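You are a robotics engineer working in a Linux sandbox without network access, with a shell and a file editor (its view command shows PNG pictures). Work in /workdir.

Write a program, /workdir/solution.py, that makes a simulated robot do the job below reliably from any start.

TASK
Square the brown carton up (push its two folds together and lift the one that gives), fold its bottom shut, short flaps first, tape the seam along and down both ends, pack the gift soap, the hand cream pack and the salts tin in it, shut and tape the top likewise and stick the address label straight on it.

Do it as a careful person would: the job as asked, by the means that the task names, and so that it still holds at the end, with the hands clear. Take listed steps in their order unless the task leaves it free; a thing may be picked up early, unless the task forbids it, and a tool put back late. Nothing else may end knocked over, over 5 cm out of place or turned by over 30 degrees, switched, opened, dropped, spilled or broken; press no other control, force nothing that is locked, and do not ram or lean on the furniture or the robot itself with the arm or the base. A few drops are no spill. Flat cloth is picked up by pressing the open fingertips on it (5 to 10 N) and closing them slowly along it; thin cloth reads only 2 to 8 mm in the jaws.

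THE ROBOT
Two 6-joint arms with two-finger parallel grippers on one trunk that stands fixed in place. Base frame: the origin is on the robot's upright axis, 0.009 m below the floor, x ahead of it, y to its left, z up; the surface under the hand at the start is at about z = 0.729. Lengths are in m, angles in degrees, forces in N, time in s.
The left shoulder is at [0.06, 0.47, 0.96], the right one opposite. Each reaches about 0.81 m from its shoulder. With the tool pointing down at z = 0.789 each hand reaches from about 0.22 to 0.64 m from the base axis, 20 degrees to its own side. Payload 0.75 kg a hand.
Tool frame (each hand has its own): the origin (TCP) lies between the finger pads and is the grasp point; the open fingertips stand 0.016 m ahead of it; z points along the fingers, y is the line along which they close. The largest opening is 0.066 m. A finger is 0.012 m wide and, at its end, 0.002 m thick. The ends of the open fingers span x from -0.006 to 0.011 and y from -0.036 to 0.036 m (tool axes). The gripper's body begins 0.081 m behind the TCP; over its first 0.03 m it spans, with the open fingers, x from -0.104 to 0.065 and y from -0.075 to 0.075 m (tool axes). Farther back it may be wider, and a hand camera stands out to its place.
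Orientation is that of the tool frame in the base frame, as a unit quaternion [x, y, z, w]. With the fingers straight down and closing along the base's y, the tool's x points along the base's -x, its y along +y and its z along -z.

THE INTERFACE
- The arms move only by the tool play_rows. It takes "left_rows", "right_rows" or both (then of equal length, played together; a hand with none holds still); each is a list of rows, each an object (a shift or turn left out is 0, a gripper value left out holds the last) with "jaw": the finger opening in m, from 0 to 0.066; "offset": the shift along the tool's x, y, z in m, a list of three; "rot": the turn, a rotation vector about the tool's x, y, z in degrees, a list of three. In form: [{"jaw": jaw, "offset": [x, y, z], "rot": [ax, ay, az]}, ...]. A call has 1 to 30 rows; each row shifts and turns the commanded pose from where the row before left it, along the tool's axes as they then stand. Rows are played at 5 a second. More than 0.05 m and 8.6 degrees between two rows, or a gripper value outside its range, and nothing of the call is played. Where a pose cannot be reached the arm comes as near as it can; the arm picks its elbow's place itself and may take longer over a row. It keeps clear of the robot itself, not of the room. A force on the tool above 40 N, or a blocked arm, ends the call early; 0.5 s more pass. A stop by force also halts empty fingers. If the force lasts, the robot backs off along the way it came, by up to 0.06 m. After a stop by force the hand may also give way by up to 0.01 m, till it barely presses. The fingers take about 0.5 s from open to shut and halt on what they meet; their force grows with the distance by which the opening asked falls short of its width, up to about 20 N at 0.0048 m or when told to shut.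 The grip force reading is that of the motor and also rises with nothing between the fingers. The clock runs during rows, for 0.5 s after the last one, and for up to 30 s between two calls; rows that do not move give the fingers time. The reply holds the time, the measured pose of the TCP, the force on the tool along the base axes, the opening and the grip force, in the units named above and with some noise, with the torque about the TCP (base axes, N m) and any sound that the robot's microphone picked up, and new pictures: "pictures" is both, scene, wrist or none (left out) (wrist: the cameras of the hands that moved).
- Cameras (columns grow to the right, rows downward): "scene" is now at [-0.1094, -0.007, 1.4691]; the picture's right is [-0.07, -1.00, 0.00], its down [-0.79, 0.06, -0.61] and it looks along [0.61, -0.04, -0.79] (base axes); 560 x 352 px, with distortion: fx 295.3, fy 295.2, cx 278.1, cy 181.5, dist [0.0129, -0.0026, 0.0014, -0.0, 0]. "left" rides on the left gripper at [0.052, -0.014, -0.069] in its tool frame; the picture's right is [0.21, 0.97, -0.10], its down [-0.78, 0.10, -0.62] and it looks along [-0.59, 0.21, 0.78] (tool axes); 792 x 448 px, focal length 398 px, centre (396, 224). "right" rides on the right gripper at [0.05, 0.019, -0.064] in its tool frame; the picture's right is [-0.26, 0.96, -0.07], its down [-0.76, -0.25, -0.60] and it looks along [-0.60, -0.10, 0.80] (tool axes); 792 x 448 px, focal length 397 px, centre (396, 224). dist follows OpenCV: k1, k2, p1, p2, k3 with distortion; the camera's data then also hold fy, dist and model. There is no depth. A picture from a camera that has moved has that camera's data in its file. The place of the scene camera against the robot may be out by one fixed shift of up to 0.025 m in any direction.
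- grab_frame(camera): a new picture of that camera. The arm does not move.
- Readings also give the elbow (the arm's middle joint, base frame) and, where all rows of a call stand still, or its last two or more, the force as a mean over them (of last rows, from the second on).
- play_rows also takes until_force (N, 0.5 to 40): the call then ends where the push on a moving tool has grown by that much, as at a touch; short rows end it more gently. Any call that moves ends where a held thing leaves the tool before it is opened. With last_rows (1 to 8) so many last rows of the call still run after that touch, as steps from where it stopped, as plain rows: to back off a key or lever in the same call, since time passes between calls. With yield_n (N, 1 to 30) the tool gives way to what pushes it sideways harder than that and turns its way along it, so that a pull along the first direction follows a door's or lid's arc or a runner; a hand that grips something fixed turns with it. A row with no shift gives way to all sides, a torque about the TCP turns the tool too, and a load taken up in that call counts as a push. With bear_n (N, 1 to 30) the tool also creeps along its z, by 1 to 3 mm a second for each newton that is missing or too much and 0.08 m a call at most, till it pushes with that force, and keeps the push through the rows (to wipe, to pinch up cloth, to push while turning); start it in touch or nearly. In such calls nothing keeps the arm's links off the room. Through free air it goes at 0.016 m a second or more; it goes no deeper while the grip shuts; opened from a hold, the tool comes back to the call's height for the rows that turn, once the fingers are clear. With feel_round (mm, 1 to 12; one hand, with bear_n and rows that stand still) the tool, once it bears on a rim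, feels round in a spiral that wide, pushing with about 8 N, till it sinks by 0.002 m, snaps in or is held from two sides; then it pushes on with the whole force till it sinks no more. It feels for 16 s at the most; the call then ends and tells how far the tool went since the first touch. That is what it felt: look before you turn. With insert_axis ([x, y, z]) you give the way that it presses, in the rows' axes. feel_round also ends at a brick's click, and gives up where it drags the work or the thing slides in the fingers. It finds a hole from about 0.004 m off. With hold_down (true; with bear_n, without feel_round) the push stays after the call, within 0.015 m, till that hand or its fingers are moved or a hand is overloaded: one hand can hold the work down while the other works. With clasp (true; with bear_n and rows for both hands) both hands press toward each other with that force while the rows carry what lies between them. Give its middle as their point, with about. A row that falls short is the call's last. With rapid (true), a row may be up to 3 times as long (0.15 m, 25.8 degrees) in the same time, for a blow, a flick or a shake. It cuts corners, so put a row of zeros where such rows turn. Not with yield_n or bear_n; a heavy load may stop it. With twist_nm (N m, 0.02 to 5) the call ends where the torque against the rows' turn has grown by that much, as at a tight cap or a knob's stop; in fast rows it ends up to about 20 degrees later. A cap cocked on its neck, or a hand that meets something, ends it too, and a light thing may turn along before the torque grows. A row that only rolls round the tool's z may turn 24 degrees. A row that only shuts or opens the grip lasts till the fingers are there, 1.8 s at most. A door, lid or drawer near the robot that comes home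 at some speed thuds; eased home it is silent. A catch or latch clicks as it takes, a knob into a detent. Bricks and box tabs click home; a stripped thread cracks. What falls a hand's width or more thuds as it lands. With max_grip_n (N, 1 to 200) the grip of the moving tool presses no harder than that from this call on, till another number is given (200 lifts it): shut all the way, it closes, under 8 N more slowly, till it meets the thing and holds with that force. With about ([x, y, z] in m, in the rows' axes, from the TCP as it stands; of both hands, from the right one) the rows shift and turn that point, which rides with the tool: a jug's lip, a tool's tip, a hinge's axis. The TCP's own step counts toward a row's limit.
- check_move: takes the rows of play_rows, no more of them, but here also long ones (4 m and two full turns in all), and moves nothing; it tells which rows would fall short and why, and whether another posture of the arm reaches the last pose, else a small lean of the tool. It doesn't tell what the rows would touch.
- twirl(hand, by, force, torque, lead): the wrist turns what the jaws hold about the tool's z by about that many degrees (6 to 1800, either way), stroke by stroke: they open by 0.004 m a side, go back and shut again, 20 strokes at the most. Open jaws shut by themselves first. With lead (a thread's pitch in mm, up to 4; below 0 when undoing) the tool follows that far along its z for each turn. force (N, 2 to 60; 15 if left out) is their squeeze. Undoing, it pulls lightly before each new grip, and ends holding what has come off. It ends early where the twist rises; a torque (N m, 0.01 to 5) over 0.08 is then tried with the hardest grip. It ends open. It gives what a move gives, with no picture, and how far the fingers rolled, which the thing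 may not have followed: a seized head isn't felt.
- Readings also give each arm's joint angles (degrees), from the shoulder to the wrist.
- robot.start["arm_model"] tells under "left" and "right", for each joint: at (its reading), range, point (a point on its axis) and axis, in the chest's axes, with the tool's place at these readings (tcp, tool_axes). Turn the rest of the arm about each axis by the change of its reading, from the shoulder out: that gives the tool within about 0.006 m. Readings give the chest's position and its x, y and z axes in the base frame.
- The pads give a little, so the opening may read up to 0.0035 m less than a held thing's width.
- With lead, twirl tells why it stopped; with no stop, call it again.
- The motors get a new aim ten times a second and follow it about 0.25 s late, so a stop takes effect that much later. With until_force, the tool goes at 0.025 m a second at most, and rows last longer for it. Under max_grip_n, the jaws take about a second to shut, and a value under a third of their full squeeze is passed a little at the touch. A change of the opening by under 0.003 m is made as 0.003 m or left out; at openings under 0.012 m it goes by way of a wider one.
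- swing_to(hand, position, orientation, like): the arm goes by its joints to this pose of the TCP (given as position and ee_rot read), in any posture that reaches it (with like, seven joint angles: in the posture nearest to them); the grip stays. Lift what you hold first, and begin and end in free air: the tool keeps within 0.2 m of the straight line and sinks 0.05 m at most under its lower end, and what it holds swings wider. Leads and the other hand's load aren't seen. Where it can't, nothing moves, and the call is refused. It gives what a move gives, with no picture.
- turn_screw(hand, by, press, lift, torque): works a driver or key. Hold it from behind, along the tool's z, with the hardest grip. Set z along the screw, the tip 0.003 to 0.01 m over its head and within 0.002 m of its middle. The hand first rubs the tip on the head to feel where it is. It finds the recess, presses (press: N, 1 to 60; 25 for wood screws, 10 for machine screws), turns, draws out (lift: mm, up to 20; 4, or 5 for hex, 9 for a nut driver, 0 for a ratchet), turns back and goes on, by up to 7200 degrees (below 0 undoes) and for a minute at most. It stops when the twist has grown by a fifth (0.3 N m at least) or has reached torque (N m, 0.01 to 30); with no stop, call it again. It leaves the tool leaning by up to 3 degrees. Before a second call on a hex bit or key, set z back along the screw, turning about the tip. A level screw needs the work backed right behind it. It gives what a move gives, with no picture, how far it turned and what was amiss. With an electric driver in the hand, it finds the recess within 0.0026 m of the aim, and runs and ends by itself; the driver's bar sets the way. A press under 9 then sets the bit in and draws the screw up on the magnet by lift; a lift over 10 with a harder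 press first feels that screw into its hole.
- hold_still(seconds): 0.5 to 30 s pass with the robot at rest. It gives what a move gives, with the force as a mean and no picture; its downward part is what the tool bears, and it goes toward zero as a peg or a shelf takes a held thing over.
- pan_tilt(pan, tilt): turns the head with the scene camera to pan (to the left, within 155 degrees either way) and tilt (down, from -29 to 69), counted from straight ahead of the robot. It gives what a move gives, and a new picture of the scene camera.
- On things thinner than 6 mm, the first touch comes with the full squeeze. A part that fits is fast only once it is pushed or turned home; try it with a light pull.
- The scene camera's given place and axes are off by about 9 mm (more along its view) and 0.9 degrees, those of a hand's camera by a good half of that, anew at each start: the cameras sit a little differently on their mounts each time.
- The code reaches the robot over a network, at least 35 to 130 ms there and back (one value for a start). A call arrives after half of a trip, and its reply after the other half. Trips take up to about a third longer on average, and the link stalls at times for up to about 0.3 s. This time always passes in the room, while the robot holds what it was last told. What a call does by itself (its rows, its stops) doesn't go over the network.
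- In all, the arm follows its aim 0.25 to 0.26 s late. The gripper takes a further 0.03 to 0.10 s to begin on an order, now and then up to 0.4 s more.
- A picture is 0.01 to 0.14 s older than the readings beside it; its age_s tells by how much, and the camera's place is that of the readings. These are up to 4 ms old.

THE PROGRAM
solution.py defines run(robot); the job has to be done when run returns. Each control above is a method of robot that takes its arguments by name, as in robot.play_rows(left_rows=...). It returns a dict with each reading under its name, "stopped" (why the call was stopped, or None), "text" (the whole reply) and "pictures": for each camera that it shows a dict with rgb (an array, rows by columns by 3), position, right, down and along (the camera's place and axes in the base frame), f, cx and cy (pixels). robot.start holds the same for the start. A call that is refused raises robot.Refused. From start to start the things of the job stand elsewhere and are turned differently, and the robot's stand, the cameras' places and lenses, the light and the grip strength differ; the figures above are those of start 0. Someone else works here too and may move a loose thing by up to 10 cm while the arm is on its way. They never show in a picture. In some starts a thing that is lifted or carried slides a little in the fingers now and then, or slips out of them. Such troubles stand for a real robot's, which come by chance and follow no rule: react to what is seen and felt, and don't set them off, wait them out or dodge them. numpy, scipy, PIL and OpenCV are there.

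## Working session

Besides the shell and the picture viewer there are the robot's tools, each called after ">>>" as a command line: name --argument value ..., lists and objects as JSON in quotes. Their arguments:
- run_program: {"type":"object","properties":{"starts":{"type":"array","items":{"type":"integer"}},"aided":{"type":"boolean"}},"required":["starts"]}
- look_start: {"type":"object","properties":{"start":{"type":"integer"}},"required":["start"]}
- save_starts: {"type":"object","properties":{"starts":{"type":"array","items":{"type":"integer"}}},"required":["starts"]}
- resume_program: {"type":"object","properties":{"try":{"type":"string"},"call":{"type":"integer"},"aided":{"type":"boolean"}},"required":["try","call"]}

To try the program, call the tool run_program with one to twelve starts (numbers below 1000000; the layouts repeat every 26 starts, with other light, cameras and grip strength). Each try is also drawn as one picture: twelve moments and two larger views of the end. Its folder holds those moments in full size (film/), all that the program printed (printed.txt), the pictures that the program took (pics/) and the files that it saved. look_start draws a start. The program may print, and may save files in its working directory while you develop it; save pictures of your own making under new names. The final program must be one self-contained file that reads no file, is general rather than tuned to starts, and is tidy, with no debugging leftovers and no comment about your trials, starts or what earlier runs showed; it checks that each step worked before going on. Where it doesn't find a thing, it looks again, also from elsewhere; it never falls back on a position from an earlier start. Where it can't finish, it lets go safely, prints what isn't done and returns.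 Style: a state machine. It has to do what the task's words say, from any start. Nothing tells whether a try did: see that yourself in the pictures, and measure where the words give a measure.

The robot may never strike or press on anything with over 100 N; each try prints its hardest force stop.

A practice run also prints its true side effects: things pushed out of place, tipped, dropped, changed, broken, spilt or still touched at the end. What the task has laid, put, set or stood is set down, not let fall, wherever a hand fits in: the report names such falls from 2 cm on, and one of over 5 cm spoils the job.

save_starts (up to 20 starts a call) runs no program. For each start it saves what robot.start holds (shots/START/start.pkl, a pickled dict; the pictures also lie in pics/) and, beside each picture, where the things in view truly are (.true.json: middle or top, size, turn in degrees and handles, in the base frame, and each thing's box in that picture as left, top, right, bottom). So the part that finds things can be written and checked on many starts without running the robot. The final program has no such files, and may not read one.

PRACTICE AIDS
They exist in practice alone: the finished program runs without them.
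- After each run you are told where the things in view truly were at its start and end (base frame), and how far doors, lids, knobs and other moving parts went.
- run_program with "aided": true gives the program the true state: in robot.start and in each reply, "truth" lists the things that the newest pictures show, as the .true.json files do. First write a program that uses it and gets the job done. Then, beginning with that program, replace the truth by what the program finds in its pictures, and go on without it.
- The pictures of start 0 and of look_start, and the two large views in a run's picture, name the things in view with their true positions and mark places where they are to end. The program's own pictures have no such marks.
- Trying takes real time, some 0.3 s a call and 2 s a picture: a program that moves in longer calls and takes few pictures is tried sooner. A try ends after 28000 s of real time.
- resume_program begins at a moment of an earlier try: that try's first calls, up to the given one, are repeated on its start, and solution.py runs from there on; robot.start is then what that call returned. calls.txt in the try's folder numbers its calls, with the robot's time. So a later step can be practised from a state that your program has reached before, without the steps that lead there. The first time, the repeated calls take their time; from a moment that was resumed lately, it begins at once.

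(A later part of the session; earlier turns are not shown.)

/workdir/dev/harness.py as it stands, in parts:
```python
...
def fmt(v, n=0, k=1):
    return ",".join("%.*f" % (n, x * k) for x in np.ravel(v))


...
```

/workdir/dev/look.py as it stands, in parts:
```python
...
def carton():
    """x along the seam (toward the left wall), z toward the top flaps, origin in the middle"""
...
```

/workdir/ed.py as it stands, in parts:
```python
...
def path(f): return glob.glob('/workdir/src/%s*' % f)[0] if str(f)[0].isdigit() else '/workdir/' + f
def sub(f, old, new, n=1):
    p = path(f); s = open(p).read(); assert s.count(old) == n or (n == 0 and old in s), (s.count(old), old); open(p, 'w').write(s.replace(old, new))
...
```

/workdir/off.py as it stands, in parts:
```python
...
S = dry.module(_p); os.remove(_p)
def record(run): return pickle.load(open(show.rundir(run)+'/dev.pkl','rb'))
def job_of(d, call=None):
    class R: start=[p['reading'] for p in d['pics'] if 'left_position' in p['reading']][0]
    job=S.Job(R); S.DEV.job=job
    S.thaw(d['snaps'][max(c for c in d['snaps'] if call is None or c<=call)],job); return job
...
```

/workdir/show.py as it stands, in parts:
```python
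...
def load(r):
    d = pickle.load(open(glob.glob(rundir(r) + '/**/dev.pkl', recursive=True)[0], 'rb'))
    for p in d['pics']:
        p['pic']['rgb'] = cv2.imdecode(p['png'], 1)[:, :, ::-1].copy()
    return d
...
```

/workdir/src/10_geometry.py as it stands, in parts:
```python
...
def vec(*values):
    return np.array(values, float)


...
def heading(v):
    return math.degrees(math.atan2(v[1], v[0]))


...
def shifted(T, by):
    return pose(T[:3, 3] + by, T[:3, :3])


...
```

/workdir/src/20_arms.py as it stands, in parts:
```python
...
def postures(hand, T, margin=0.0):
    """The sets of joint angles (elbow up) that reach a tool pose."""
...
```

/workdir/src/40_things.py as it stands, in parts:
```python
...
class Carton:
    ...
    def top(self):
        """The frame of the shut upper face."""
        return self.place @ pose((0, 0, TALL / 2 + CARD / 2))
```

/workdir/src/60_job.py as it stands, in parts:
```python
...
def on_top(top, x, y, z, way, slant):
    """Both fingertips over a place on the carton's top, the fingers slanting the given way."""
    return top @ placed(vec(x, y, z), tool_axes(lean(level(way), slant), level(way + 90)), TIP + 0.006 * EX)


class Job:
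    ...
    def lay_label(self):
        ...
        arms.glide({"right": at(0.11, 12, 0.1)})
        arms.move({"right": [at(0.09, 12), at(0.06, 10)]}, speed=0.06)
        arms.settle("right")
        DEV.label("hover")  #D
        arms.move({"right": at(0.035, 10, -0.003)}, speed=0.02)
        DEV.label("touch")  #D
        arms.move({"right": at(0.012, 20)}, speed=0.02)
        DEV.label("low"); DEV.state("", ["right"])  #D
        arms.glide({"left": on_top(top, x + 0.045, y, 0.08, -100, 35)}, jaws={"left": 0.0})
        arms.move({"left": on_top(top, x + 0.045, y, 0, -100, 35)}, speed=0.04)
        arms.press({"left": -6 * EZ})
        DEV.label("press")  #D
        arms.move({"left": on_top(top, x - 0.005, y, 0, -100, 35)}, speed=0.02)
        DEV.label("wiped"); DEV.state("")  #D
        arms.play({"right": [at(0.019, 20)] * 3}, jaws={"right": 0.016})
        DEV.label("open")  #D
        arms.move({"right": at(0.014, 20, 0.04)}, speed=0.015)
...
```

```bash
cd /workdir && cat src/30_eyes.py src/40_things.py dev/aid.py dev/harness.py
```

```text
# ---------------------------------------------------------------- the cameras and their calibration

SURVEY_POSTURES = [[10, -5, 105, 5, 80, -50], [40, 25, 70, 0, 55, -135], [70, 35, 70, -50, 75, -145],
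                   [70, 45, 55, -60, 75, -95], [60, -10, 135, -90, 25, -85], [80, 10, 115, -60, 80, -15],
                   [60, 35, 50, 5, 100, 35], [55, 0, 115, 10, 40, 55], [15, 0, 125, 80, 20, 105], [30, 35, 75, 60, 80, 30]]
# How far the joints' zeros, a hand camera's mount and the arm's lean, and the scene camera's mount, may be out.
ARM_SPREAD = vec(0.5, 0.5, 0.5, 2.5, 2.5, 2.5, 0.003, 0.003, 0.005, 0.3, 0.3, 0.3, 0.5, 0.5)
HEAD_SPREAD = vec(0.008, 0.008, 0.012, 0.8, 0.8, 0.8)


class View:
    """A picture without lens distortion, and the place of its camera."""

    def __init__(self, camera, picture, joints=None):
        self.camera, self.joints = camera, joints
        self.lens = np.array([[picture["f"], 0, picture["cx"]], [0, picture.get("fy", picture["f"]), picture["cy"]], [0, 0, 1]])
        self.rgb = np.ascontiguousarray(picture["rgb"])
        if "dist" in picture:
            self.rgb = cv2.undistort(self.rgb, self.lens, np.array(picture["dist"], float))
        axes = np.column_stack([picture["right"], picture["down"], picture["along"]])
        self.given = self.place = pose(picture["position"], Rotation.from_matrix(axes).as_matrix())

    def project(self, points):
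        seen = apply(inverse(self.place), points) @ self.lens.T
        return seen[..., :2] / np.maximum(seen[..., 2:], 0.01)

    def rays(self, pixels):
        flat = (np.asarray(pixels, float) - self.lens[:2, 2]) / np.diag(self.lens)[:2]
        return np.concatenate([flat, np.ones_like(flat[..., :1])], -1) @ self.place[:3, :3].T

    def hit(self, pixels, z):
        """Where the pixels' rays come to a height."""
        rays = self.rays(pixels)
        return self.place[:3, 3] + rays * (z - self.place[2, 3]) / np.minimum(rays[..., 2:], -1e-3)

    def flatten(self, image, plane, size, step):
        """The image as it lies on the x-y plane of a pose: x along the columns, the origin in the middle."""
        x, y = np.meshgrid(*[np.arange(-s / 2, s / 2 + step / 2, step) for s in size])
        pixels = self.project(apply(plane, np.dstack([x, y, 0 * x]))).astype(np.float32)
        return cv2.remap(image, pixels[..., 0], pixels[..., 1], cv2.INTER_LINEAR)


def landmarks(view, mask, table):
    """Distinct spots of a picture, found as it is and as seen from above: directions and descriptors."""
    grey = cv2.cvtColor(view.rgb, cv2.COLOR_RGB2GRAY)
    sift = cv2.SIFT_create(1500, contrastThreshold=0.012)
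    plane, size, step = pose((0.55, 0, table), turn(EX, 180)), vec(0.8, 1.4), 0.001
    top_mask = cv2.erode((view.flatten(mask * 255, plane, size, step) == 255).astype(np.uint8), np.ones((9, 9)))
    spots, looks = sift.detectAndCompute(grey, mask)
    top_spots, top_looks = sift.detectAndCompute(view.flatten(cv2.GaussianBlur(grey, (0, 0), 0.7), plane, size, step), top_mask)
    pixels = [s.pt for s in spots] + [view.project(apply(plane, [*(vec(*s.pt) * step - size / 2), 0])) for s in top_spots]
    looks = np.vstack([np.zeros((0, 128), np.float32)] + [d for d in (looks, top_looks) if d is not None])
    return (np.reshape(pixels, (-1, 2)) - view.lens[:2, 2]) / np.diag(view.lens)[:2], np.sqrt(looks / looks.sum(1, keepdims=True))


def chain_landmarks(found):
    """Matches landmarks across the pictures; gives each sighting's picture, direction, point and descriptor."""
    first = np.cumsum([0] + [len(directions) for directions, _ in found])
    links = []
    for i, j in itertools.combinations([k for k, (directions, _) in enumerate(found) if len(directions) > 20], 2):
        alike = found[i][1] @ found[j][1].T
        a, b = np.arange(len(alike)), alike.argmax(1)
        best, mutual = alike[a, b], alike.max(0)[b] == alike[a, b]
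        alike[a, b] = 0
        sure = mutual & (1 - best < 0.6 * (1 - alike.max(1)))
        a, b = a[sure], b[sure]
        if len(a) >= 20:
            agree = cv2.findEssentialMat(found[i][0][a], found[j][0][b], np.eye(3), cv2.RANSAC, 0.999, 0.003)[1]
            if agree is not None and agree.sum() >= 18:
                links += list(np.c_[a + first[i], b + first[j]][agree.ravel() > 0])
    if len(links) < 500:
        raise Trouble("the pictures have too little in common to calibrate the arms")
    graph = sparse.coo_matrix((np.ones(len(links)), np.transpose(links)), shape=(first[-1],) * 2)
    point = connected_components(graph, directed=False)[1]
    kept = np.bincount(point)[point] >= 3
    picture = np.repeat(np.arange(len(found)), np.diff(first))
    directions, looks = map(np.vstack, zip(*found))
    return picture[kept], directions[kept], np.unique(point[kept], return_inverse=True)[1], looks[kept]


def gather(shape, index, values):
    total = np.zeros(tuple(shape) + values.shape[1:])
    np.add.at(total, index, values)
    return total


def bundle_adjust(places, spread, picture, direction, point):
    """Fits the landmarks and the parameters of places(), which gives all camera poses, to the sightings.

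    Gives the parameters, and for each sighting its landmark's place and whether that is sound."""
    x = np.zeros(len(spread))
    V = places(x)
    n, m = len(V), point.max() + 1
    rays = np.einsum("nij,nj->ni", V[picture, :3, :3], np.c_[direction, np.ones(len(point))])
    rays /= np.linalg.norm(rays, axis=1, keepdims=True)
    across = np.eye(3) - 0.999 * rays[:, :, None] * rays[:, None, :]
    X = np.linalg.solve(gather([m], point, across), gather([m], point, across @ (V[picture, :3, 3] + 0.4 * rays)[..., None]))
    for scale in (30, 20, 10, 5, 3, 2, 1, 1, 0.7, 0.7):
        back = np.linalg.inv(places(x))
        D = np.array([(back @ places(x + d))[:, [0, 1, 2, 2, 0, 1], [3, 3, 3, 1, 2, 0]].ravel() for d in np.eye(len(x)) * 1e-4]).T / 1e-4
        seen = (back[picture, :3, :3] @ X[point])[..., 0] + back[picture, :3, 3]
        depth = np.maximum(seen[:, 2:], 0.03)
        miss = 400 * (direction - seen[:, :2] / depth)
        error = np.linalg.norm(miss, axis=1)
        weight = ((seen[:, 2] > 0.03) / (1 + (error / scale) ** 2) ** 0.75)[:, None, None]
        J = np.concatenate([np.tile(np.eye(2), (len(point), 1, 1)), -(seen[:, :2] / depth)[..., None]], 2) * weight * 400 / depth[..., None]
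        by_view = np.concatenate([-J, np.cross(J, seen[:, None])], 2)
        by_point = J @ back[picture, :3, :3]
        view_t, point_t, miss = by_view.transpose(0, 2, 1), by_point.transpose(0, 2, 1), miss[..., None] * weight
        doubt = np.linalg.inv(gather([m], point, point_t @ by_point) + 30 * np.eye(3))
        pull = gather([m], point, point_t @ miss)
        W = gather([m, n], (point, picture), view_t @ by_point).reshape(m, 6 * n, 3)
        S = sparse.block_diag(gather([n], picture, view_t @ by_view)).toarray() - np.tensordot(W @ doubt, W, ([0, 2], [0, 2]))
        g = gather([n], picture, view_t @ miss).ravel() - (W @ (doubt @ pull)).sum(0).ravel()
        step = np.linalg.solve(D.T @ S @ D / 10 + np.diag(spread ** -2.0), D.T @ g / 10 - x / spread ** 2)
        x, X = x + step, X + doubt @ (pull - ((D @ step) @ W)[..., None])
    if np.median(error) > 1.2:
        raise Trouble("the pictures do not agree on the arms' calibration")
    DEV.log("ba", len(point), m, np.percentile(error, [25, 50, 75]), np.bincount(picture[error < 1], minlength=n))  #D
    return x, X[point, :, 0], (error < 1.5) & (np.trace(doubt, axis1=1, axis2=2) < 0.004 ** 2)[point]


class Eyes:
    """Takes pictures whose cameras stand where the calibration puts them."""

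    def __init__(self, arms):
        self.arms = arms
        self.mount = {camera: np.eye(4) for camera in ("left", "right", "scene")}  # true camera in the given one
        self.on_tool = {}

    def place(self, view):
        view.place = view.given @ self.mount[view.camera]
        if view.camera in SIDE:
            view.place = self.arms[view.camera].misreading(view.joints) @ view.place
        return view.place

    def look(self, camera):
        picture = self.arms.call("grab_frame", camera=camera)["pictures"][camera]
        view = View(camera, picture, self.arms[camera].read_joints if camera in SIDE else None)
        self.place(view)
        return view

    def calibrate(self, views, scene, table):
        """Finds the joints' zeros, the arms' lean and the cameras' mounts from pictures of the table."""
        arms, masks = self.arms, {}
        for hand in SIDE:
            usual = np.median([v.rgb.max(2) for v in views if v.camera == hand], axis=0).astype(np.uint8)
            masks[hand] = cv2.erode((cv2.medianBlur(usual, 15) > 0.4 * np.percentile(usual, 70)).astype(np.uint8), np.ones((17, 17)))

        def places(x):
            for hand, own in zip(SIDE, x.reshape(2, -1)):
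                arms[hand].zero, self.mount[hand] = own[:6], pose(own[6:9], spin(own[9:12]))
                arms[hand].base = placed(shoulder(hand), spin([*own[12:], 0]), shoulder(hand))
            return np.array([self.place(view) for view in views])

        *sightings, looks = chain_landmarks([landmarks(view, masks[view.camera], table) for view in views])
        x, points, sound = bundle_adjust(places, np.tile(ARM_SPREAD, 2), *sightings)
        places(x)
        DEV.log("cal", *[fmt(v * np.r_[[1] * 6, [1e3] * 3, [1] * 5], 1) for v in x.reshape(2, -1)]); DEV.keep["points"] = np.unique(points[sound], axis=0)  #D
        for view in views:
            self.on_tool[view.camera] = inverse(arms[view.camera].reach(view.joints + arms[view.camera].zero)) @ view.place
        for arm in arms.values():
            arm.aim_joints = arm.aim_joints + arm.zero
            arm.aim = arm.reach(arm.aim_joints)
        self.calibrate_scene(scene, table, points[sound], looks[sound])

    def calibrate_scene(self, view, table, points, looks):
        directions, own = landmarks(view, np.ones(view.rgb.shape[:2], np.uint8), table)
        pixels = directions * np.diag(view.lens)[:2] + view.lens[:2, 2]
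        alike, x = own @ looks.T, np.zeros(6)

        def misfit(x):
            self.mount["scene"] = pose(x[:3], spin(x[3:]))
            self.place(view)
            miss = view.project(points[b]) - pixels[a]
            return np.r_[(miss / np.sqrt(1 + (miss ** 2).sum(1, keepdims=True) * (3 / window) ** 2)).ravel(), x / HEAD_SPREAD]

        for window in (25, 10, 5, 3):
            near = alike * (spatial.distance.cdist(pixels, view.project(points)) < window)
            a = np.flatnonzero(near.max(1) > 0.88)
            b = near.argmax(1)[a]
            x = optimize.least_squares(misfit, x, x_scale=HEAD_SPREAD).x
        misfit(x)
        DEV.log("scene", len(a), fmt(x * np.r_[[1e3] * 3, 1, 1, 1], 1), np.percentile(np.linalg.norm(view.project(points[b]) - pixels[a], axis=1), [25, 50, 75]))  #D


# ---------------------------------------------------------------- the things

LONG, SHORT, TALL, FLAP, CARD = 0.22, 0.15, 0.101, 0.075, 0.0035
FAR, LEFT, NEAR, RIGHT = range(4)
LOWER, UPPER = range(2)
GOODS = ("gift soap", "hand cream pack", "salts tin")
# In the tape gun's frame, x points to its nose and y toward the roll.
ROLLER, ROLLER_RADIUS = vec(0.141, -0.050, 0), 0.0123
ROLL, ROLL_RADIUS = vec(0.036, 0.009, 0), 0.053


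class Block:
    """A thing that stands level, as the box round it."""

    def __init__(self, middle, yaw, size):
        self.place, self.size = pose(middle, turn(EZ, yaw)), np.array(size, float)

    @property
    def middle(self):
        return self.place[:3, 3]

    def gap(self, points):
        """How far the nearest of the points is from it, seen from above; below zero within it."""
        beyond = np.abs(apply(inverse(self.place), np.atleast_2d(points)))[:, :2] - self.size[:2] / 2
        return (np.linalg.norm(np.maximum(beyond, 0), axis=1) + np.minimum(beyond.max(1), 0)).min()


class Carton:
    """The carton's walls and flaps. Its x runs along the long walls and its z along the tube."""

    def __init__(self, place, angle):
        self.place, self.angle = place, angle
        self.flaps = np.zeros((2, 4))  # how far each is folded in, by end and side

    @property
    def middle(self):
        return self.place[:3, 3]

    def corners(self):
        """The creases between the walls, half way along the tube; side k runs from corner k to the next."""
        across = SHORT / 2 * level(180 - self.angle)
        return apply(self.place, [a * LONG / 2 * EX + b * across for a, b in ((1, -1), (1, 1), (-1, 1), (-1, -1))])

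    def hinge(self, side, end=UPPER):
        """The frame of a flap's hinge: x inward, z out of the tube."""
        a, b = self.corners()[[side, (side + 1) % 4]]
        inward, out = unit(np.cross(self.place[:3, 2], b - a)), self.place[:3, 2] * (2 * end - 1)
        height = TALL / 2 - CARD * (side in (NEAR, FAR))
        return pose((a + b) / 2 + height * out, np.column_stack([inward, np.cross(out, inward), out]))

    def top(self):
        """The frame of the shut upper face."""
        return self.place @ pose((0, 0, TALL / 2 + CARD / 2))




# ---------------- truth in place of perception
def tr(name):
    return DEV.truth.get(name) or DEV.truth.get("brown carton " + name)


def true_carton(like, truth=None, fresh=None):
    truth = truth or DEV.truth; fresh = {k: truth[k] for k in (fresh or DEV.fresh)}
    if sum("wall" in k for k in fresh) == 0: fresh = truth
    g = lambda n: fresh.get("brown carton " + n)
    a = np.mean([180 - g(n)["now"] if n == "back wall" else g(n)["now"] for n in ("left wall", "right wall", "back wall") if g(n)])
    M = Carton(np.eye(4), a); c = M.corners(); P, Q = [], []
    for side, (n, corner) in enumerate((("left", 1), ("back", 2), ("right", 3), ("front", None))):
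        w = g(n + " wall") or (fresh.get("brown carton") if n == "front" else None)
        if w:
            P.append((c[side] + c[(side + 1) % 4]) / 2 - CARD / 2 * M.hinge(side)[:3, 0]); Q.append(w["centre"])
            if corner:
                for e in (-0.1, 0.1):
                    P.append(c[corner] + e * EZ); Q.append(np.array(w["pivot"]) - e * np.array(w["axis"]))
    P, Q = np.array(P), np.array(Q); R = Rotation.align_vectors(Q - Q.mean(0), P - P.mean(0))[0].as_matrix()
    M.place = pose(Q.mean(0) - R @ P.mean(0), R)
    options = [Carton(M.place @ pose(R=F), b) for F, b in ((np.eye(3), a), (turn(EZ, 180), a), (turn(EX, 180), 180 - a), (turn(EY, 180), 180 - a))]
    C = max(options, key=lambda C: np.trace(C.place[:3, :3].T @ like.place[:3, :3])) if like else options[0]
    for side, n in enumerate(("left", "back", "right", "front")):
        for end, e in enumerate(("bottom", "top")):
            f = truth.get("brown carton %s %s flap" % (n, e))
            if f:
                k = min(itertools.product(range(2), range(4)), key=lambda k: np.linalg.norm((C.hinge(k[1], k[0]) - M.hinge(side, end))[:3, 3]))
                C.flaps[k] = f["now"]
    return C


def describe(C):
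    z = C.place[:3, 2]; tilt = math.degrees(math.acos(min(1, np.abs(C.place[2, :3]).max())))
    return "%s y%.0f t%.0f a%.0f" % (fmt(C.middle, 0, 1e3), heading(C.place[:, 0]), tilt, C.angle) + (" FLNR " + fmt(C.flaps[UPPER]) if np.abs(C.flaps[UPPER]).max() > 3 else "")


def st(tag):
    DEV.snap("scene", tag)
    DEV.log(tag, describe(true_carton(DEV.job.carton)))


def true_gun(job):
    g = DEV.fresh.get("red tape gun")
    if not g: return None
    G = job.arms["right"].pose @ inverse(GUN_GRASP)
    a = unit(G[:3, :3] @ vec(-0.094, -0.018, 0)); b = unit(np.array(g["handles"][0]) - g["centre"])
    return pose(g["centre"] + job.bias, spin(np.degrees(np.cross(a, b))) @ G[:3, :3])


def gun(tag):
    job = DEV.job; DEV.snap("right", tag); G = true_gun(job); a = job.arms["right"]; D = GUN_GRASP @ inverse(a.pose) @ G
    DEV.log(tag, "roller", fmt(apply(inverse(job.carton.top()) @ G, ROLLER), 0, 1e3), "slip", fmt(apply(D, GUN_GRASP[:3, 3]) - GUN_GRASP[:3, 3], 0, 1e3), fmt(rotvec(D[:3, :3])), "j%.1f" % (a.opening * 1e3), job.arms.heard[-4:]); job.arms.heard = ""


def good(name, tag):
    job = DEV.job; DEV.snap("left", tag); t = tr(name); a = job.arms["left"]; c = t["centre"] + job.bias
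    DEV.log(name[:5], tag, "hand", fmt(apply(inverse(a.pose), c), 0, 1e3), "box", fmt(apply(inverse(job.carton.place), c)[:2], 0, 1e3), "foot %.0f" % (1e3 * (t["foot_top_z"][0] + job.bias[2] - job.table)), "tilt", t.get("tilt"), "j%.1f" % (a.opening * 1e3))


def label(tag):
    job = DEV.job; DEV.snap("scene", tag); t = tr("address label"); top = job.carton.top()
    DEV.log(tag, fmt(apply(inverse(top), t["centre"] + job.bias), 0, 1e3), "yaw %.0f" % wrap(t["yaw"] + 90 - heading(top[:, 0]), 180), "tilt", t.get("tilt"), "z", fmt(t["foot_top_z"] + job.bias[2] - top[2, 3], 0, 1e3), describe(true_carton(job.carton))[:17])
    for h in SIDE: DEV.snap(h, tag)


DEV.label = label; DEV.st = st; DEV.gun = gun; DEV.good = good


class Aid:
    def survey(self, views, scene):
        self.table = tr("tape board")["foot_top_z"][0]
        h = DEV.keep["points"][:, 2] - self.table
        self.bias = (np.median(h[(h > 0.009) & (h < 0.021)]) - 0.0125) * EZ
        self.table += self.bias[2]
        DEV.snap("scene")
        self.carton = true_carton(None)
        self.see_things()

    def see_carton(self, *hands):
        for h in hands: self.eyes.look(h)
        self.eyes.look("scene")
        if globals().get("DRY"): return self.carton
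        self.carton = true_carton(self.carton)
        self.carton.place = shifted(self.carton.place, self.bias)
        DEV.log("seen", describe(self.carton))
        if not hasattr(self, "tray"): self.see_things()
        return self.carton

    def see_things(self):
        B = lambda t: Block(t["centre"] + self.bias, t["yaw"], t["size"])
        self.tray, self.board = B(tr("order tray")), B(tr("tape board"))
        self.gun = B(tr("red tape gun")).place
        self.goods = {g: B(tr(g)) for g in GOODS}

    def see_good(self, name):
        self.eyes.look("scene"); t = tr(name)
        self.goods[name] = Block(t["centre"] + self.bias, t.get("yaw", 0), t["size"])
        return self.goods[name]

    def see_label(self):
        self.eyes.look("scene"); t = tr("address label")
        return pose(t["centre"] + self.bias, turn(EZ, wrap(t["yaw"] + 90, 180)))

    def see_gun(self):
        self.eyes.look("right"); t = tr("red tape gun"); self.gun = pose(t["centre"] + self.bias, turn(EZ, t["yaw"]))

    def see_held_gun(self):
        for c in ("left", "scene", "right"): self.eyes.look(c)
        if not globals().get("DRY"): self.gun_in_hand = inverse(self.arms["right"].pose) @ true_gun(self)


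for _k, _v in vars(Aid).items():
    if not _k.startswith("_") and not hasattr(Job, _k): setattr(Job, _k, _v)


# ================================================================ development harness (not in the final program)
import sys, pickle, os, traceback, time, base64, zlib, copy


def freeze(o):
    if isinstance(o, View): return None
    if isinstance(o, Arms): return ("@Arms", {h: freeze(a) for h, a in o.items()}, o.heard)
    if type(o).__module__ == Job.__module__ and hasattr(o, "__dict__"):
        return ("@obj", type(o).__name__, {k: freeze(v) for k, v in vars(o).items() if not (k in ("arms", "eyes") and not isinstance(o, Job))})
    if isinstance(o, dict): return {k: freeze(v) for k, v in o.items()}
    if isinstance(o, list): return [freeze(v) for v in o]
    return copy.deepcopy(o)


def thaw(o, job):
    if isinstance(o, tuple) and len(o) and isinstance(o[0], str) and o[0] == "@Arms":
        for h, a in o[1].items(): vars(job.arms[h]).update(a[2])
        job.arms.heard = o[2]
        return job.arms
    if isinstance(o, tuple) and len(o) and isinstance(o[0], str) and o[0] == "@obj":
        x = job if o[1] == "Job" else job.eyes if o[1] == "Eyes" else object.__new__(globals()[o[1]])
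        vars(x).update({k: thaw(v, job) for k, v in o[2].items()})
        return x
    if isinstance(o, dict): return {k: thaw(v, job) for k, v in o.items()}
    if isinstance(o, list): return [thaw(v, job) for v in o]
    return o


def fmt(v, n=0, k=1):
    return ",".join("%.*f" % (n, x * k) for x in np.ravel(v))


class Dev:
    def __init__(self):
        self.rec, self.lines, self.pics, self.calls, self.truth, self.fresh, self.keep, self.job, self.snaps = [], [], [], 0, {}, {}, {}, None, {}
        self.now = {}

    def wrap(self, robot):
        dev = self

        class W:
            Refused = robot.Refused
            start = robot.start

            def __getattr__(self, name):
                def call(**kw):
                    dev.calls += 1
                    try:
                        r = getattr(robot, name)(**kw)
                    except robot.Refused as e:
                        dev.log("REFUSED", name, e)
                        raise
                    dev.seen(r)
                    dev.rec.append(dict(call=dev.calls, what=(name, {k: len(v) if k.endswith("_rows") else v for k, v in kw.items()}), state=dev.job and dev.job.state,
                                        reply={k: v for k, v in r.items() if k not in ("pictures", "text") or k == "text" and r.get("stopped")}))
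                    if dev.job:
                        for h, a in dev.job.arms.items():
                            if h + "_position" in r: a.read(r)
                        dev.mark()
                    if r.get("heard") and str(r["heard"]).strip("[]'") != "rip": dev.log("heard", r["heard"])
                    if r.get("stopped"): dev.log("STOPPED", r["stopped"])
                    return r
                return call
        self.robot = W()
        self.seen(robot.start)
        return self.robot

    def mark(self):
        self.snaps[self.calls] = freeze(self.job)

    def seen(self, r):
        self.now = {**self.now, **r}
        if r.get("truth"):
            self.fresh = {t["name"]: t for t in r["truth"]}
            self.truth.update(self.fresh)
        for cam, p in (r.get("pictures") or {}).items():
            self.pics.append(dict(call=self.calls, cam=cam, tag=self.job.state if self.job else "", truth=dict(self.truth), fresh=list(self.fresh),
                                  reading={k: v for k, v in self.now.items() if k not in ("pictures", "truth", "text", "arm_model")},
                                  png=cv2.imencode(".png", p["rgb"][:, :, ::-1])[1], pic={k: v for k, v in p.items() if k != "rgb"}))

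    def log(self, *a):
        with np.printoptions(precision=4, suppress=True, linewidth=200):
            self.lines.append("[%d] " % self.calls + " ".join(("%.4f" % x if isinstance(x, float) else str(x)) for x in a))

    def snap(self, cam="scene", tag=""):
        v = self.job.eyes.look(cam)
        self.pics[-1]["tag"] += ":" + tag
        return v

    def state(self, tag, hands=("left", "right")):
        for h in hands:
            a = self.job.arms[h]; M = a.pose
            self.log(tag, h[0], "p", fmt(M[:3, 3], 0, 1e3), "e", fmt((M - a.aim)[:3, 3], 1, 1e3), "r", fmt(rotvec(M[:3, :3] @ a.aim[:3, :3].T)),
                     "F", fmt(self.now[h + "_contact_force"]), "j%.1f" % (a.opening * 1000))

    def save(self):
        pickle.dump(dict(rec=self.rec, pics=self.pics, snaps=self.snaps, keep=self.keep, truth0=RESUME["truth"] if RESUME else {}), open("dev.pkl", "wb"))
        open("log.txt", "w").write("\n".join(self.lines) + "\n")


DEV = Dev()


class Halt(BaseException):
    pass


def enter(job):
    DEV.mark()
    DEV.log("==", job.state, "t=%.0f" % DEV.now.get("time_s", 0))
    if job.state in STOP and DEV.rec: raise Halt()


def run(robot):
    if RESUME:
        DEV.calls = RESUME["call"]; DEV.truth = dict(RESUME["truth"])
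    robot = DEV.wrap(robot)
    try:
        if RESUME: robot.start = DEV.now = {**RESUME["reading"], **robot.start}
        job = DEV.job = Job(robot)
        if RESUME:
            thaw(RESUME["job"], job)
            job.state = FIRST or job.state; job.visits = collections.Counter(job.visits)
        if hasattr(job, "work"):
            job.work()
        else:
            while job.state:
                enter(job); job.visits[job.state] += 1
                job.state = getattr(job, job.state)()
    except Halt:
        pass
    except Exception:
        DEV.log("TROUBLE", " ".join("%s:%d" % (f.name, f.lineno) for f in traceback.extract_tb(sys.exc_info()[2])[1:]), repr(sys.exc_info()[1]))
        print("ERR")
    DEV.save()
```

```bash
cd /workdir && cat mk.py dry.py off.py ed.py show.py lg df dq.py dev/peek.py; ls runs | tail -30; du -sh runs
```

```text
#!/usr/bin/env python3
"""mk.py [-r RUN[:start] CALL|STATE] [-f FIRST] [-s STOP,..] [--final] [--dry] extra...: builds solution.py from src/*.py (+ dev/harness.py + dev/extra.py)"""
import sys, pickle, base64, zlib, py_compile, show, glob, argparse, re
ap = argparse.ArgumentParser(); ap.add_argument('-r', nargs=2); ap.add_argument('-f'); ap.add_argument('-s', default=''); ap.add_argument('-o', default='/workdir/solution.py')
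ap.add_argument('--final', action='store_true'); ap.add_argument('--dry', action='store_true'); ap.add_argument('extra', nargs='*'); a = ap.parse_args()
s = ''.join(open(f).read() for f in sorted(glob.glob('/workdir/src/*.py')))
if a.final:
    s = ''.join(l for l in s.splitlines(True) if not l.rstrip().endswith('#D'))
else:
    s += open('/workdir/dev/harness.py').read() + 'STOP = %r\nFIRST = %r\nRESUME = None\n' % (a.s.split(','), a.f)
    if a.r:
        d = pickle.load(open(show.rundir(a.r[0]) + '/dev.pkl', 'rb'))
        if a.r[1].isdigit(): call = int(a.r[1])
        else:
            name, _, nth = a.r[1].partition('#')
            call = int(re.findall(r'\[(\d+)\] == %s ' % name, open(show.rundir(a.r[0]) + '/log.txt').read())[int(nth or 0)])
        truth = dict(d['truth0']); reading = {}
        if d['pics'] and d['pics'][0]['call'] <= call: truth.update(d['pics'][0]['truth']); reading.update(d['pics'][0]['reading'])
        for r in d['rec']:
            if r['call'] <= call: truth.update({t['name']: t for t in r['reply'].get('truth') or []}); reading.update(r['reply'])
        if 'left_position' not in reading: reading = dict([r['reply'] for r in d['rec'] if 'left_position' in r['reply']][0])
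        reading.pop('truth', 0); reading = {k: v for k, v in reading.items() if not k.startswith(('heard', 'stop')) and 'out of reach' not in k}
        blob = dict(truth=truth, job=d['snaps'][call], call=call, reading=reading)
        s += 'RESUME = pickle.loads(zlib.decompress(base64.b64decode(%r)))\n' % base64.b64encode(zlib.compress(pickle.dumps(blob)))
        print('resume', show.rundir(a.r[0])[9:], call)
    s += ''.join(open('/workdir/dev/' + f + '.py').read() for f in a.extra)
open(a.o, 'w').write(s); py_compile.compile(a.o, doraise=True)
if a.dry:
    import dry; dry.main(*([a.r[0], call] if a.r else []))
"""dry run of solution.py against a kinematic mock; python dry.py [first last]: all layouts"""
import sys, pickle, numpy as np, show, importlib.util, os, json, glob
def module(path='/workdir/solution.py'):
    spec = importlib.util.spec_from_file_location('S', path); S = importlib.util.module_from_spec(spec); spec.loader.exec_module(S); return S
def truth_of(s):
    out = {}
    for f in glob.glob('/workdir/shots/%d/pics/*.true.json' % s):
        d = json.load(open(f)); out.update({t['name']: t for t in (d if isinstance(d, list) else d.get('things', d))})
    lv = lambda a: np.array([np.cos(np.radians(a)), np.sin(np.radians(a)), 0]); z = out['order tray']['foot_top_z'][0]
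    l = out['address label']; y = (l['yaw'] + 180) % 180 - 90; at = lambda a, b, h: list((np.array(l['centre']) + a * lv(y) + b * lv(y + 90)) * (1, 1, 0) + (0, 0, z + h))
    out.setdefault('red tape gun', dict(name='red tape gun', yaw=y, centre=at(-.0075, .145, .037), size=[.3, .1, .06], handles=[at(-.1, .127, .037)]))
    out.setdefault('tape board', dict(name='tape board', yaw=y, centre=at(-.005, .07, .004), size=[.33, .27, .008], foot_top_z=[z, z + .008]))
    return out
def main(run=None, call=None, start=19, S=None):
    S = S or module(); S.DEV.__init__(); S.DEV.mark = S.DEV.save = lambda: None
    st = pickle.load(open('/workdir/shots/%d/start.pkl' % start, 'rb')); pics = {c: dict(p, rgb=p['rgb'][:8, :8]) for c, p in st['pictures'].items()}; truth = truth_of(start)
    if run: truth = S.RESUME['truth']; st = {**st, **S.RESUME['reading']}
    else:
        def calibrate(self):
            for h in S.SIDE: self.arms.swing(h, S.rest_pose(h))
            self.bias = np.zeros(3); self.table = S.tr('tape board')['foot_top_z'][0]; self.see_things(); i = S.tr('inside')
            self.carton = S.true_carton(None) if S.tr('back wall') else S.Carton(S.pose(i['top'] + 0.044 * S.level(i['yaw'] + 90) - 0.074 * S.EZ - 0.075 * S.level(i['yaw']), S.turn(S.EZ, i['yaw']) @ S.turn(S.EX, 90)), 2)
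            if self.carton.place[1, 0] < 0: print('flipped', start)
            for h in S.SIDE: self.eyes.on_tool[h] = S.inverse(S.Arm(h, st).pose) @ S.View(h, pics[h]).place
            return 'make_room'
        S.Job.calibrate = calibrate
    for k, v in vars(S.Aid).items():
        if not k.startswith('_'): setattr(S.Job, k, v)
    worst = {}
    if not hasattr(S.Arm, 'lead0'): S.Arm.lead0 = S.Arm.row
    def row(a, q, push):
        job = S.DEV.job; d = np.abs(q - a.aim_joints)
        if abs(q[4]) < 12 and d[3] > 7 or d.max() > 25: worst.setdefault((job.state, a.hand[0], 'sing'), '%d:%s' % (S.DEV.calls, S.fmt(q)))
        if S.joint_margin(q) < 5: worst.setdefault((job.state, a.hand[0], 'lim'), '%d:%s' % (S.DEV.calls, S.fmt(q)))
        return S.Arm.lead0(a, q, push)
    S.Arm.row = row
    class R:
        class Refused(Exception): pass
        start = {**st, 'truth': list(truth.values())}
        now = dict(start)
        def reply(s, **k):
            for h, a in S.DEV.job.arms.items():
                q = a.aim_joints - a.zero; T = S.forward(h, q)
                s.now.update({h + '_position': T[:3, 3].tolist(), h + '_ee_rot': S.Rotation.from_matrix(T[:3, :3]).as_quat().tolist(), h + '_joint angles': np.insert(q, 2, 0).tolist(), h + '_opening': a.jaw})
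            return {**s.now, 'stopped': None, 'pictures': {}, **k}
        def swing_to(s, **k): return s.reply()
        def play_rows(s, **k):
            for h in S.SIDE:
                for r in k.get(h + '_rows', []):
                    o, w = r.get('offset', [0, 0, 0]), r.get('rot', [0, 0, 0])
                    if np.linalg.norm(o) > 0.05 or np.linalg.norm(w) > 8.6: raise s.Refused('row too long %s %s' % (o, w))
            return s.reply()
        def grab_frame(s, camera): return s.reply(pictures={camera: pics[camera]})
        def pan_tilt(s, **k): return s.grab_frame('scene')
        def hold_still(s, **k): return s.reply()
    os.chdir('/workdir/tmp'); S.DRY = True
    import io, contextlib
    with contextlib.redirect_stdout(io.StringIO()): S.run(R())
    bad = [l for l in S.DEV.lines if 'REFUSED' in l or 'TROUBLE' in l]
    if __name__ == '__main__' and os.environ.get('G'): print(start, *[l.split(os.environ['G'])[1] for l in S.DEV.lines if os.environ['G'] in l], end=' | ')
    if bad or worst or __name__ != '__main__':
        print('dry', start if not run else '', S.DEV.calls, S.DEV.job.state, *['%s %s %s %s;' % (*k, v) for k, v in worst.items()], *[l[-150:] for l in bad[:1]])
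if __name__ == '__main__':
    S = module()
    for s in (map(int, sys.argv[1:]) if sys.argv[1:] else range(26)): main(start=s, S=S)
"""offline helpers: the program's module, and views of a recorded run placed by that run's calibration"""
import sys; sys.path.insert(0,'/workdir')
import show, pickle, subprocess, numpy as np, cv2, dry, os
np.set_printoptions(precision=4, suppress=True, linewidth=180)
_p='/workdir/tmp/_off%d.py'%os.getpid()
subprocess.run(['/workdir/mk.py','-o',_p]+(['aid'] if os.path.exists('/workdir/dev/aid.py') else []),check=True)
S = dry.module(_p); os.remove(_p)
def record(run): return pickle.load(open(show.rundir(run)+'/dev.pkl','rb'))
def job_of(d, call=None):
    class R: start=[p['reading'] for p in d['pics'] if 'left_position' in p['reading']][0]
    job=S.Job(R); S.DEV.job=job
    S.thaw(d['snaps'][max(c for c in d['snaps'] if call is None or c<=call)],job); return job
def view_of(job,p):
    pic=dict(p['pic'],rgb=cv2.imdecode(p['png'],1)[:,:,::-1]); c=p['cam']
    v=S.View(c,pic,np.delete(np.array(p['reading'][c+'_joint angles'],float),2) if c!='scene' else None); job.eyes.place(v); return v
"""helpers for editing src: put(file, 'def name', text) replaces a def/class block; sub(file, old, new)"""
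import re, glob
def path(f): return glob.glob('/workdir/src/%s*' % f)[0] if str(f)[0].isdigit() else '/workdir/' + f
def sub(f, old, new, n=1):
    p = path(f); s = open(p).read(); assert s.count(old) == n or (n == 0 and old in s), (s.count(old), old); open(p, 'w').write(s.replace(old, new))
def put(f, text, after=None):
    """replaces the def of the same name and indent (first line of text), or adds it after another def / at the end"""
    p = path(f); L = open(p).read().split('\n'); text = text.strip('\n')
    m = re.search(r'^( *)(def|class) (\w+)', text, re.M); ind = m.group(1)
    def span(name):
        for i, l in enumerate(L):
            if re.match(r'%s(def|class) %s\b' % (ind, name), l):
                j = i + 1
                while j < len(L) and (not L[j].strip() or L[j].startswith(ind + ' ')): j += 1
                while not L[j - 1].strip(): j -= 1
                while L[i - 1].startswith(ind + '@'): i -= 1
                return i, j
    s = span(m.group(3)); gap = [''] * (1 if ind else 2)
    if s: L[s[0]:s[1]] = text.split('\n')
    elif after: j = span(after)[1]; L[j:j] = gap + text.split('\n')
    else:
        while not L[-1].strip(): L.pop()
        L += gap + text.split('\n') + ['']
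    open(p, 'w').write('\n'.join(L))
def puts(f, text, after=None):
    ind = re.search(r'^( *)(def|class) ', text, re.M).group(1)
    for part in re.split(r'\n\n+(?=%s(?:def|class|@)\b)' % ind, text.strip('\n')):
        put(f, part, after); after = re.search(r'(?:def|class) (\w+)', part).group(1)
def drop(f, name, ind='    '):
    put(f, '%sdef %s(): @@DROP' % (ind, name)); p = path(f); s = open(p).read()
    open(p, 'w').write(re.sub(r'\n\n+ *def \w+\(\): @@DROP', '', s))
#!/usr/bin/env python3
"""show.py RUN [indices...] [-c cols] [-s scale] [--crop x0,y0,x1,y1]: mosaic of a run's pictures in tmp/a.png"""
import sys, pickle, glob, argparse, cv2, numpy as np
def rundir(r):
    n, _, st = str(r).partition(':')
    if n == 'l': n = max(int(d.split('/')[-1].split('_')[0]) for d in glob.glob('/workdir/runs/*_start*'))
    return sorted(glob.glob('/workdir/runs/%03d_start%s' % (int(n), st or '*')))[0]
def load(r):
    d = pickle.load(open(glob.glob(rundir(r) + '/**/dev.pkl', recursive=True)[0], 'rb'))
    for p in d['pics']:
        p['pic']['rgb'] = cv2.imdecode(p['png'], 1)[:, :, ::-1].copy()
    return d
def mosaic(ims, cols):
    h = max(i.shape[0] for i in ims); w = max(i.shape[1] for i in ims)
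    cols = min(cols, len(ims)); rows = -(-len(ims) // cols)
    out = np.zeros((rows * h, cols * w, 3), np.uint8)
    for k, i in enumerate(ims):
        out[k // cols * h:k // cols * h + i.shape[0], k % cols * w:k % cols * w + i.shape[1]] = i
    return out
if __name__ == '__main__':
    ap = argparse.ArgumentParser(); ap.add_argument('run'); ap.add_argument('idx', nargs='*', type=int)
    ap.add_argument('-c', type=int, default=2); ap.add_argument('-s', type=float, default=1); ap.add_argument('--crop', default='150,105,414,254'); ap.add_argument('--cam'); ap.add_argument('-l', action='store_true'); ap.add_argument('-t')
    a = ap.parse_args(); d = load(a.run); ims = []
    for k, p in enumerate(d['pics']):
        if a.l: print(k, p['call'], p['cam'], p['tag'], end='; ')
        if (a.idx and k not in a.idx) or (not a.idx and p['call'] == 0) or (a.cam and p['cam'] not in a.cam) or (a.t and a.t not in p['tag']): continue
        im = p['pic']['rgb'][:, :, ::-1]
        if p['cam'] == 'scene':
            x0, y0, x1, y1 = map(int, a.crop.split(',')); f = 792 / (x1 - x0) * a.s
            im = cv2.resize(im[y0:y1, x0:x1], None, fx=f, fy=f, interpolation=cv2.INTER_CUBIC)
        else:
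            if p['pic']['down'][2] > 0: im = im[::-1, ::-1]
            im = cv2.resize(im, None, fx=a.s, fy=a.s, interpolation=cv2.INTER_AREA if a.s < 1 else cv2.INTER_CUBIC)
        im = im.copy(); t = '%d c%d %s %s' % (k, p['call'], p['cam'][0], p['tag'])
        cv2.putText(im, t, (3, 14), 0, 0.5, (0, 0, 0), 3); cv2.putText(im, t, (3, 14), 0, 0.5, (0, 255, 255), 1); ims.append(im)
    if ims: cv2.imwrite('/workdir/tmp/a.png', mosaic(ims, a.c))
#!/bin/bash
cd /workdir; cat $(python3 -c "import show; print(show.rundir('${1:-l}'))")/log.txt | grep -E "${3:-.}" | cut -c1-${2:-200} | sed -E 's/^\[([0-9]+)\]/\1/'
#!/usr/bin/env python3
"""df name...: prints defs from src"""
import sys,re,glob
for n in sys.argv[1:]:
  for p in sorted(glob.glob('/workdir/src/*.py'))+['/workdir/dev/aid.py']:
    L=open(p).read().split('\n')
    for i,l in enumerate(L):
        m=re.match(r'( *)(def|class) %s\b'%n,l)
        if m:
            j=i+1
            while j<len(L) and (not L[j].strip() or L[j].startswith(m.group(1)+' ')): j+=1
            print('\n'.join(L[i:j]).rstrip())
        elif re.match(r'(\w+, )*%s(, \w+)* ='%n,l): print(l)
"""dq.py layout state hand: joints in a dry run"""
import sys, dry
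S=dry.module(); out=[]; p0=S.Arm.posture
def posture(a,T,like):
    q=p0(a,T,like)
    if S.DEV.job.state==sys.argv[2] and a.hand[0]==sys.argv[3] and S.DEV.calls>=int((sys.argv+[0])[4]): out.append((S.DEV.calls,q,T))
    return q
S.Arm.posture=posture; dry.main(start=int(sys.argv[1]),S=S); last=None
for c,q,T in out:
    if last is None or abs(q-last).max()>12: print(c,S.fmt(q),end=' | '); last=q
print(S.fmt(q)); print(*[l for l in S.DEV.lines if 'shift' in l])
def peek(self, hand, target, way, dist, dip):
    d = lean(level(way), 90 - dip); C = pose(target - dist * d, tool_axes(d, -EZ))
    best = None
    for r in range(0, 360, 15):
        T = C @ pose(R=turn(EZ, r)) @ pose(R=turn(EX, -8)) @ inverse(self.eyes.on_tool[hand])
        for q in postures(hand, T, 5):
            c = np.abs(q - USUAL_POSTURE)[3:].sum()
            if best is None or c < best[0]: best = c, T
    self.arms.swing(hand, best[1]); self.arms.wait(0.5); DEV.snap(hand, "peek")
047_start19
047_start22
047_start5
048_start10
048_start22
049_start22
050_start22
051_start22
052_start22
053_start22
054_start22
055_start22
056_start22
057_start22
058_start22
059_start22
060_start22
061_start1
061_start2
061_start3
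061_start4
062_start1
063_start1
064_start1
065_start1
066_start1
067_start1
068_start1
069_start1
070_start1
1.5G	runs
```

```bash
cd /workdir && ls runs/068_start1 runs/070_start1 && python3 - <<'E'
import json
d=json.load(open('/workdir/shots/1/pics/000_scene.true.json')) if __import__('os').path.exists('/workdir/shots/1/pics/000_scene.true.json') else None
import glob
print(glob.glob('/workdir/shots/1/pics/*'))
for t in (d if isinstance(d,list) else d.get('things',d)): print(json.dumps(t)[:330])
E
```

```text
runs/068_start1:
calls.txt
dev.pkl
film
film.png
log.txt
pics
printed.txt
solution.py

runs/070_start1:
calls.txt
dev.pkl
film
film.png
log.txt
pics
printed.txt
solution.py
['/workdir/shots/1/pics/000_scene.png', '/workdir/shots/1/pics/000_left.json', '/workdir/shots/1/pics/000_left.png', '/workdir/shots/1/pics/000_scene.json', '/workdir/shots/1/pics/000_scene.true.json', '/workdir/shots/1/pics/000_right.true.json', '/workdir/shots/1/pics/000_right.png', '/workdir/shots/1/pics/000_left.true.json', '/workdir/shots/1/pics/000_right.json']
{"name": "brown carton", "centre": [0.419, 0.038, 0.722], "size": [0.22, 0.101, 0.004], "yaw": -95.0, "tilt": 0, "foot_top_z": [0.72, 0.724]}
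{"name": "gift soap", "centre": [0.273, 0.364, 0.741], "size": [0.086, 0.053, 0.031], "yaw": 58.0, "tilt": 0, "foot_top_z": [0.725, 0.756], "box": [91, 176, 136, 209]}
{"name": "brown carton inside", "top": [0.375, 0.042, 0.799], "size": [0.208, 0.138], "yaw": -95.0}
{"name": "hand cream pack", "centre": [0.344, 0.342, 0.744], "size": [0.108, 0.039, 0.037], "yaw": -108.0, "tilt": 0, "foot_top_z": [0.725, 0.762], "box": [99, 155, 149, 179]}
{"name": "salts tin", "centre": [0.418, 0.321, 0.748], "size": [0.052, 0.052, 0.045], "yaw": 140.0, "tilt": 0, "foot_top_z": [0.725, 0.771], "box": [122, 132, 147, 154]}
{"name": "address label", "centre": [0.447, -0.451, 0.804], "size": [0.076, 0.114, 0.0], "yaw": -88.0, "tilt": 0, "foot_top_z": [0.803, 0.804], "box": [378, 78, 416, 111]}
{"name": "order tray", "centre": [0.355, 0.344, 0.726], "size": [0.15, 0.261, 0.012], "yaw": -114.0, "tilt": 0, "foot_top_z": [0.72, 0.732], "box": [75, 125, 173, 211]}
{"name": "brown carton back bottom flap", "centre": [0.319, -0.104, 0.731], "handles": [[0.286, -0.137, 0.731]], "moves": "turns", "axis": [-0.08, -1.0, 0.0], "pivot": [0.357, -0.107, 0.731], "now": 0.0, "shut_open": [90.0, 0.0], "box": [249, 144, 325, 171]}
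{"name": "carton leaflet", "centre": [0.697, 0.323, 0.853], "size": [0.42, 0.193, 0.265], "yaw": -83.0, "tilt": 0, "foot_top_z": [0.72, 0.986], "box": [35, -21, 211, 114]}
{"name": "brown carton back wall", "centre": [0.407, -0.111, 0.731], "moves": "turns", "axis": [-1.0, 0.08, 0.0], "pivot": [0.398, -0.221, 0.729], "now": 178.0, "shut_open": [90.0, 0.0], "box": [247, 118, 323, 149]}
{"name": "brown carton front bottom flap", "centre": [0.331, 0.045, 0.722], "handles": [[0.304, 0.083, 0.722]], "moves": "turns", "axis": [0.08, 1.0, 0.0], "pivot": [0.369, 0.042, 0.722], "now": 0.0, "shut_open": [90.0, 0.0], "box": [197, 150, 273, 175]}
{"name": "brown carton left bottom flap", "centre": [0.338, 0.08, 0.729], "handles": [[0.306, 0.058, 0.73]], "moves": "turns", "axis": [-0.08, -1.0, 0.03], "pivot": [0.376, 0.077, 0.729], "now": 0.0, "shut_open": [90.0, 0.0], "box": [196, 147, 247, 174]}
{"name": "brown carton left wall", "centre": [0.422, 0.073, 0.729], "moves": "turns", "axis": [-1.0, 0.08, 0.0], "pivot": [0.416, -0.002, 0.73], "now": 2.0, "shut_open": [90.0, 0.0], "box": [197, 122, 248, 151]}
{"name": "brown carton left top flap", "centre": [0.507, 0.066, 0.729], "handles": [[0.537, 0.064, 0.729]], "moves": "turns", "axis": [0.08, 1.0, -0.03], "pivot": [0.469, 0.069, 0.729], "now": 0.0, "shut_open": [90.0, 0.0], "box": [200, 103, 247, 125]}
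{"name": "brown carton back top flap", "centre": [0.496, -0.118, 0.731], "handles": [[0.526, -0.121, 0.731]], "moves": "turns", "axis": [0.08, 1.0, 0.0], "pivot": [0.458, -0.115, 0.731], "now": 0.0, "shut_open": [90.0, 0.0], "box": [249, 99, 317, 121]}
{"name": "brown carton front top flap", "centre": [0.508, 0.031, 0.722], "handles": [[0.538, 0.029, 0.722]], "moves": "turns", "axis": [-0.08, -1.0, 0.0], "pivot": [0.47, 0.034, 0.722], "now": 0.0, "shut_open": [90.0, 0.0], "box": [247, 104, 249, 121]}
```

View /workdir/start0/pics/000_scene.png

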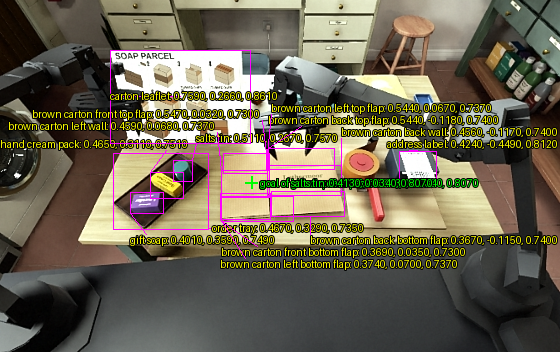

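```bash
cd /workdir && ./py - <<'E'
from off import *
d=record('68'); job=job_of(d,526); top=job.carton.top(); print(S.fmt(top[:3,3],3), S.heading(top[:,0]))
for way in (-100,-85,-70,-55):
  for slant in (25,35,45,55):
    out=[]
    for dx,dy in ((0,0),(0.01,-0.03),(0,0.06)):
      t=S.shifted(top,S.vec(dx,dy,0))
      for x,y,z in ((0.055,-0.055,0),(0.055,-0.032,0.06),(-0.055,-0.055,0)):
        q=S.postures('left',S.on_top(t,x,y,z,way,slant))
        out.append('--' if not q else '%d/%d'%(q[0][2],q[0][4]))
    print(way,slant,*out)
E
```

```text
0.396,-0.015,0.827 -25.57584868237994
-100 25 -- -- 63/64 -- -- 48/70 30/82 28/89 81/58
-100 35 -- -- 68/61 -- -- 55/66 37/78 35/85 84/58
-100 45 -- -- 71/62 -- -- 59/65 40/78 40/83 86/60
-100 55 -- -- 73/64 -- -- 62/66 41/79 43/84 87/65
-85 25 -- -- 71/54 -- -- 58/59 47/68 45/75 87/49
-85 35 -- -- 78/48 -- -- 67/52 55/62 54/68 93/46
-85 45 38/64 39/69 84/47 -- -- 74/48 61/59 61/65 97/47
-85 55 45/61 47/66 87/49 -- 23/71 78/50 65/60 66/65 100/51
-70 25 -- -- 77/45 -- -- 65/50 57/57 56/64 92/40
-70 35 45/55 46/61 86/36 -- -- 76/39 67/48 66/55 100/34
-70 45 57/46 58/51 93/32 40/51 42/56 84/33 75/43 75/49 105/33
-70 55 65/42 67/47 98/35 51/44 54/49 90/34 80/44 81/48 110/39
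-55 25 36/61 37/67 81/39 -- -- 70/44 63/49 62/56 96/33
-55 35 56/42 56/49 91/25 37/51 39/56 81/29 75/36 74/43 104/22
-55 45 68/30 69/36 99/17 55/34 57/40 90/18 84/28 84/34 111/19
-55 55 76/25 78/29 105/22 65/26 67/30 97/20 90/28 91/31 117/28
```

```bash
cd /workdir && ./py - <<'E'
from ed import *
sub(60,"-100, 35)","-70, 45)",0)
E
./mk.py -r 68 take_label --dry aid
```

```text
resume runs/068_start1 526
dry  578 lay_label  play_rows row too long [-0.0142717001052272, 0.01991367491416829, 0.010431451180279085] [-2.725399054879752, -5.3062645467137886, 7.5544420104758485]
```

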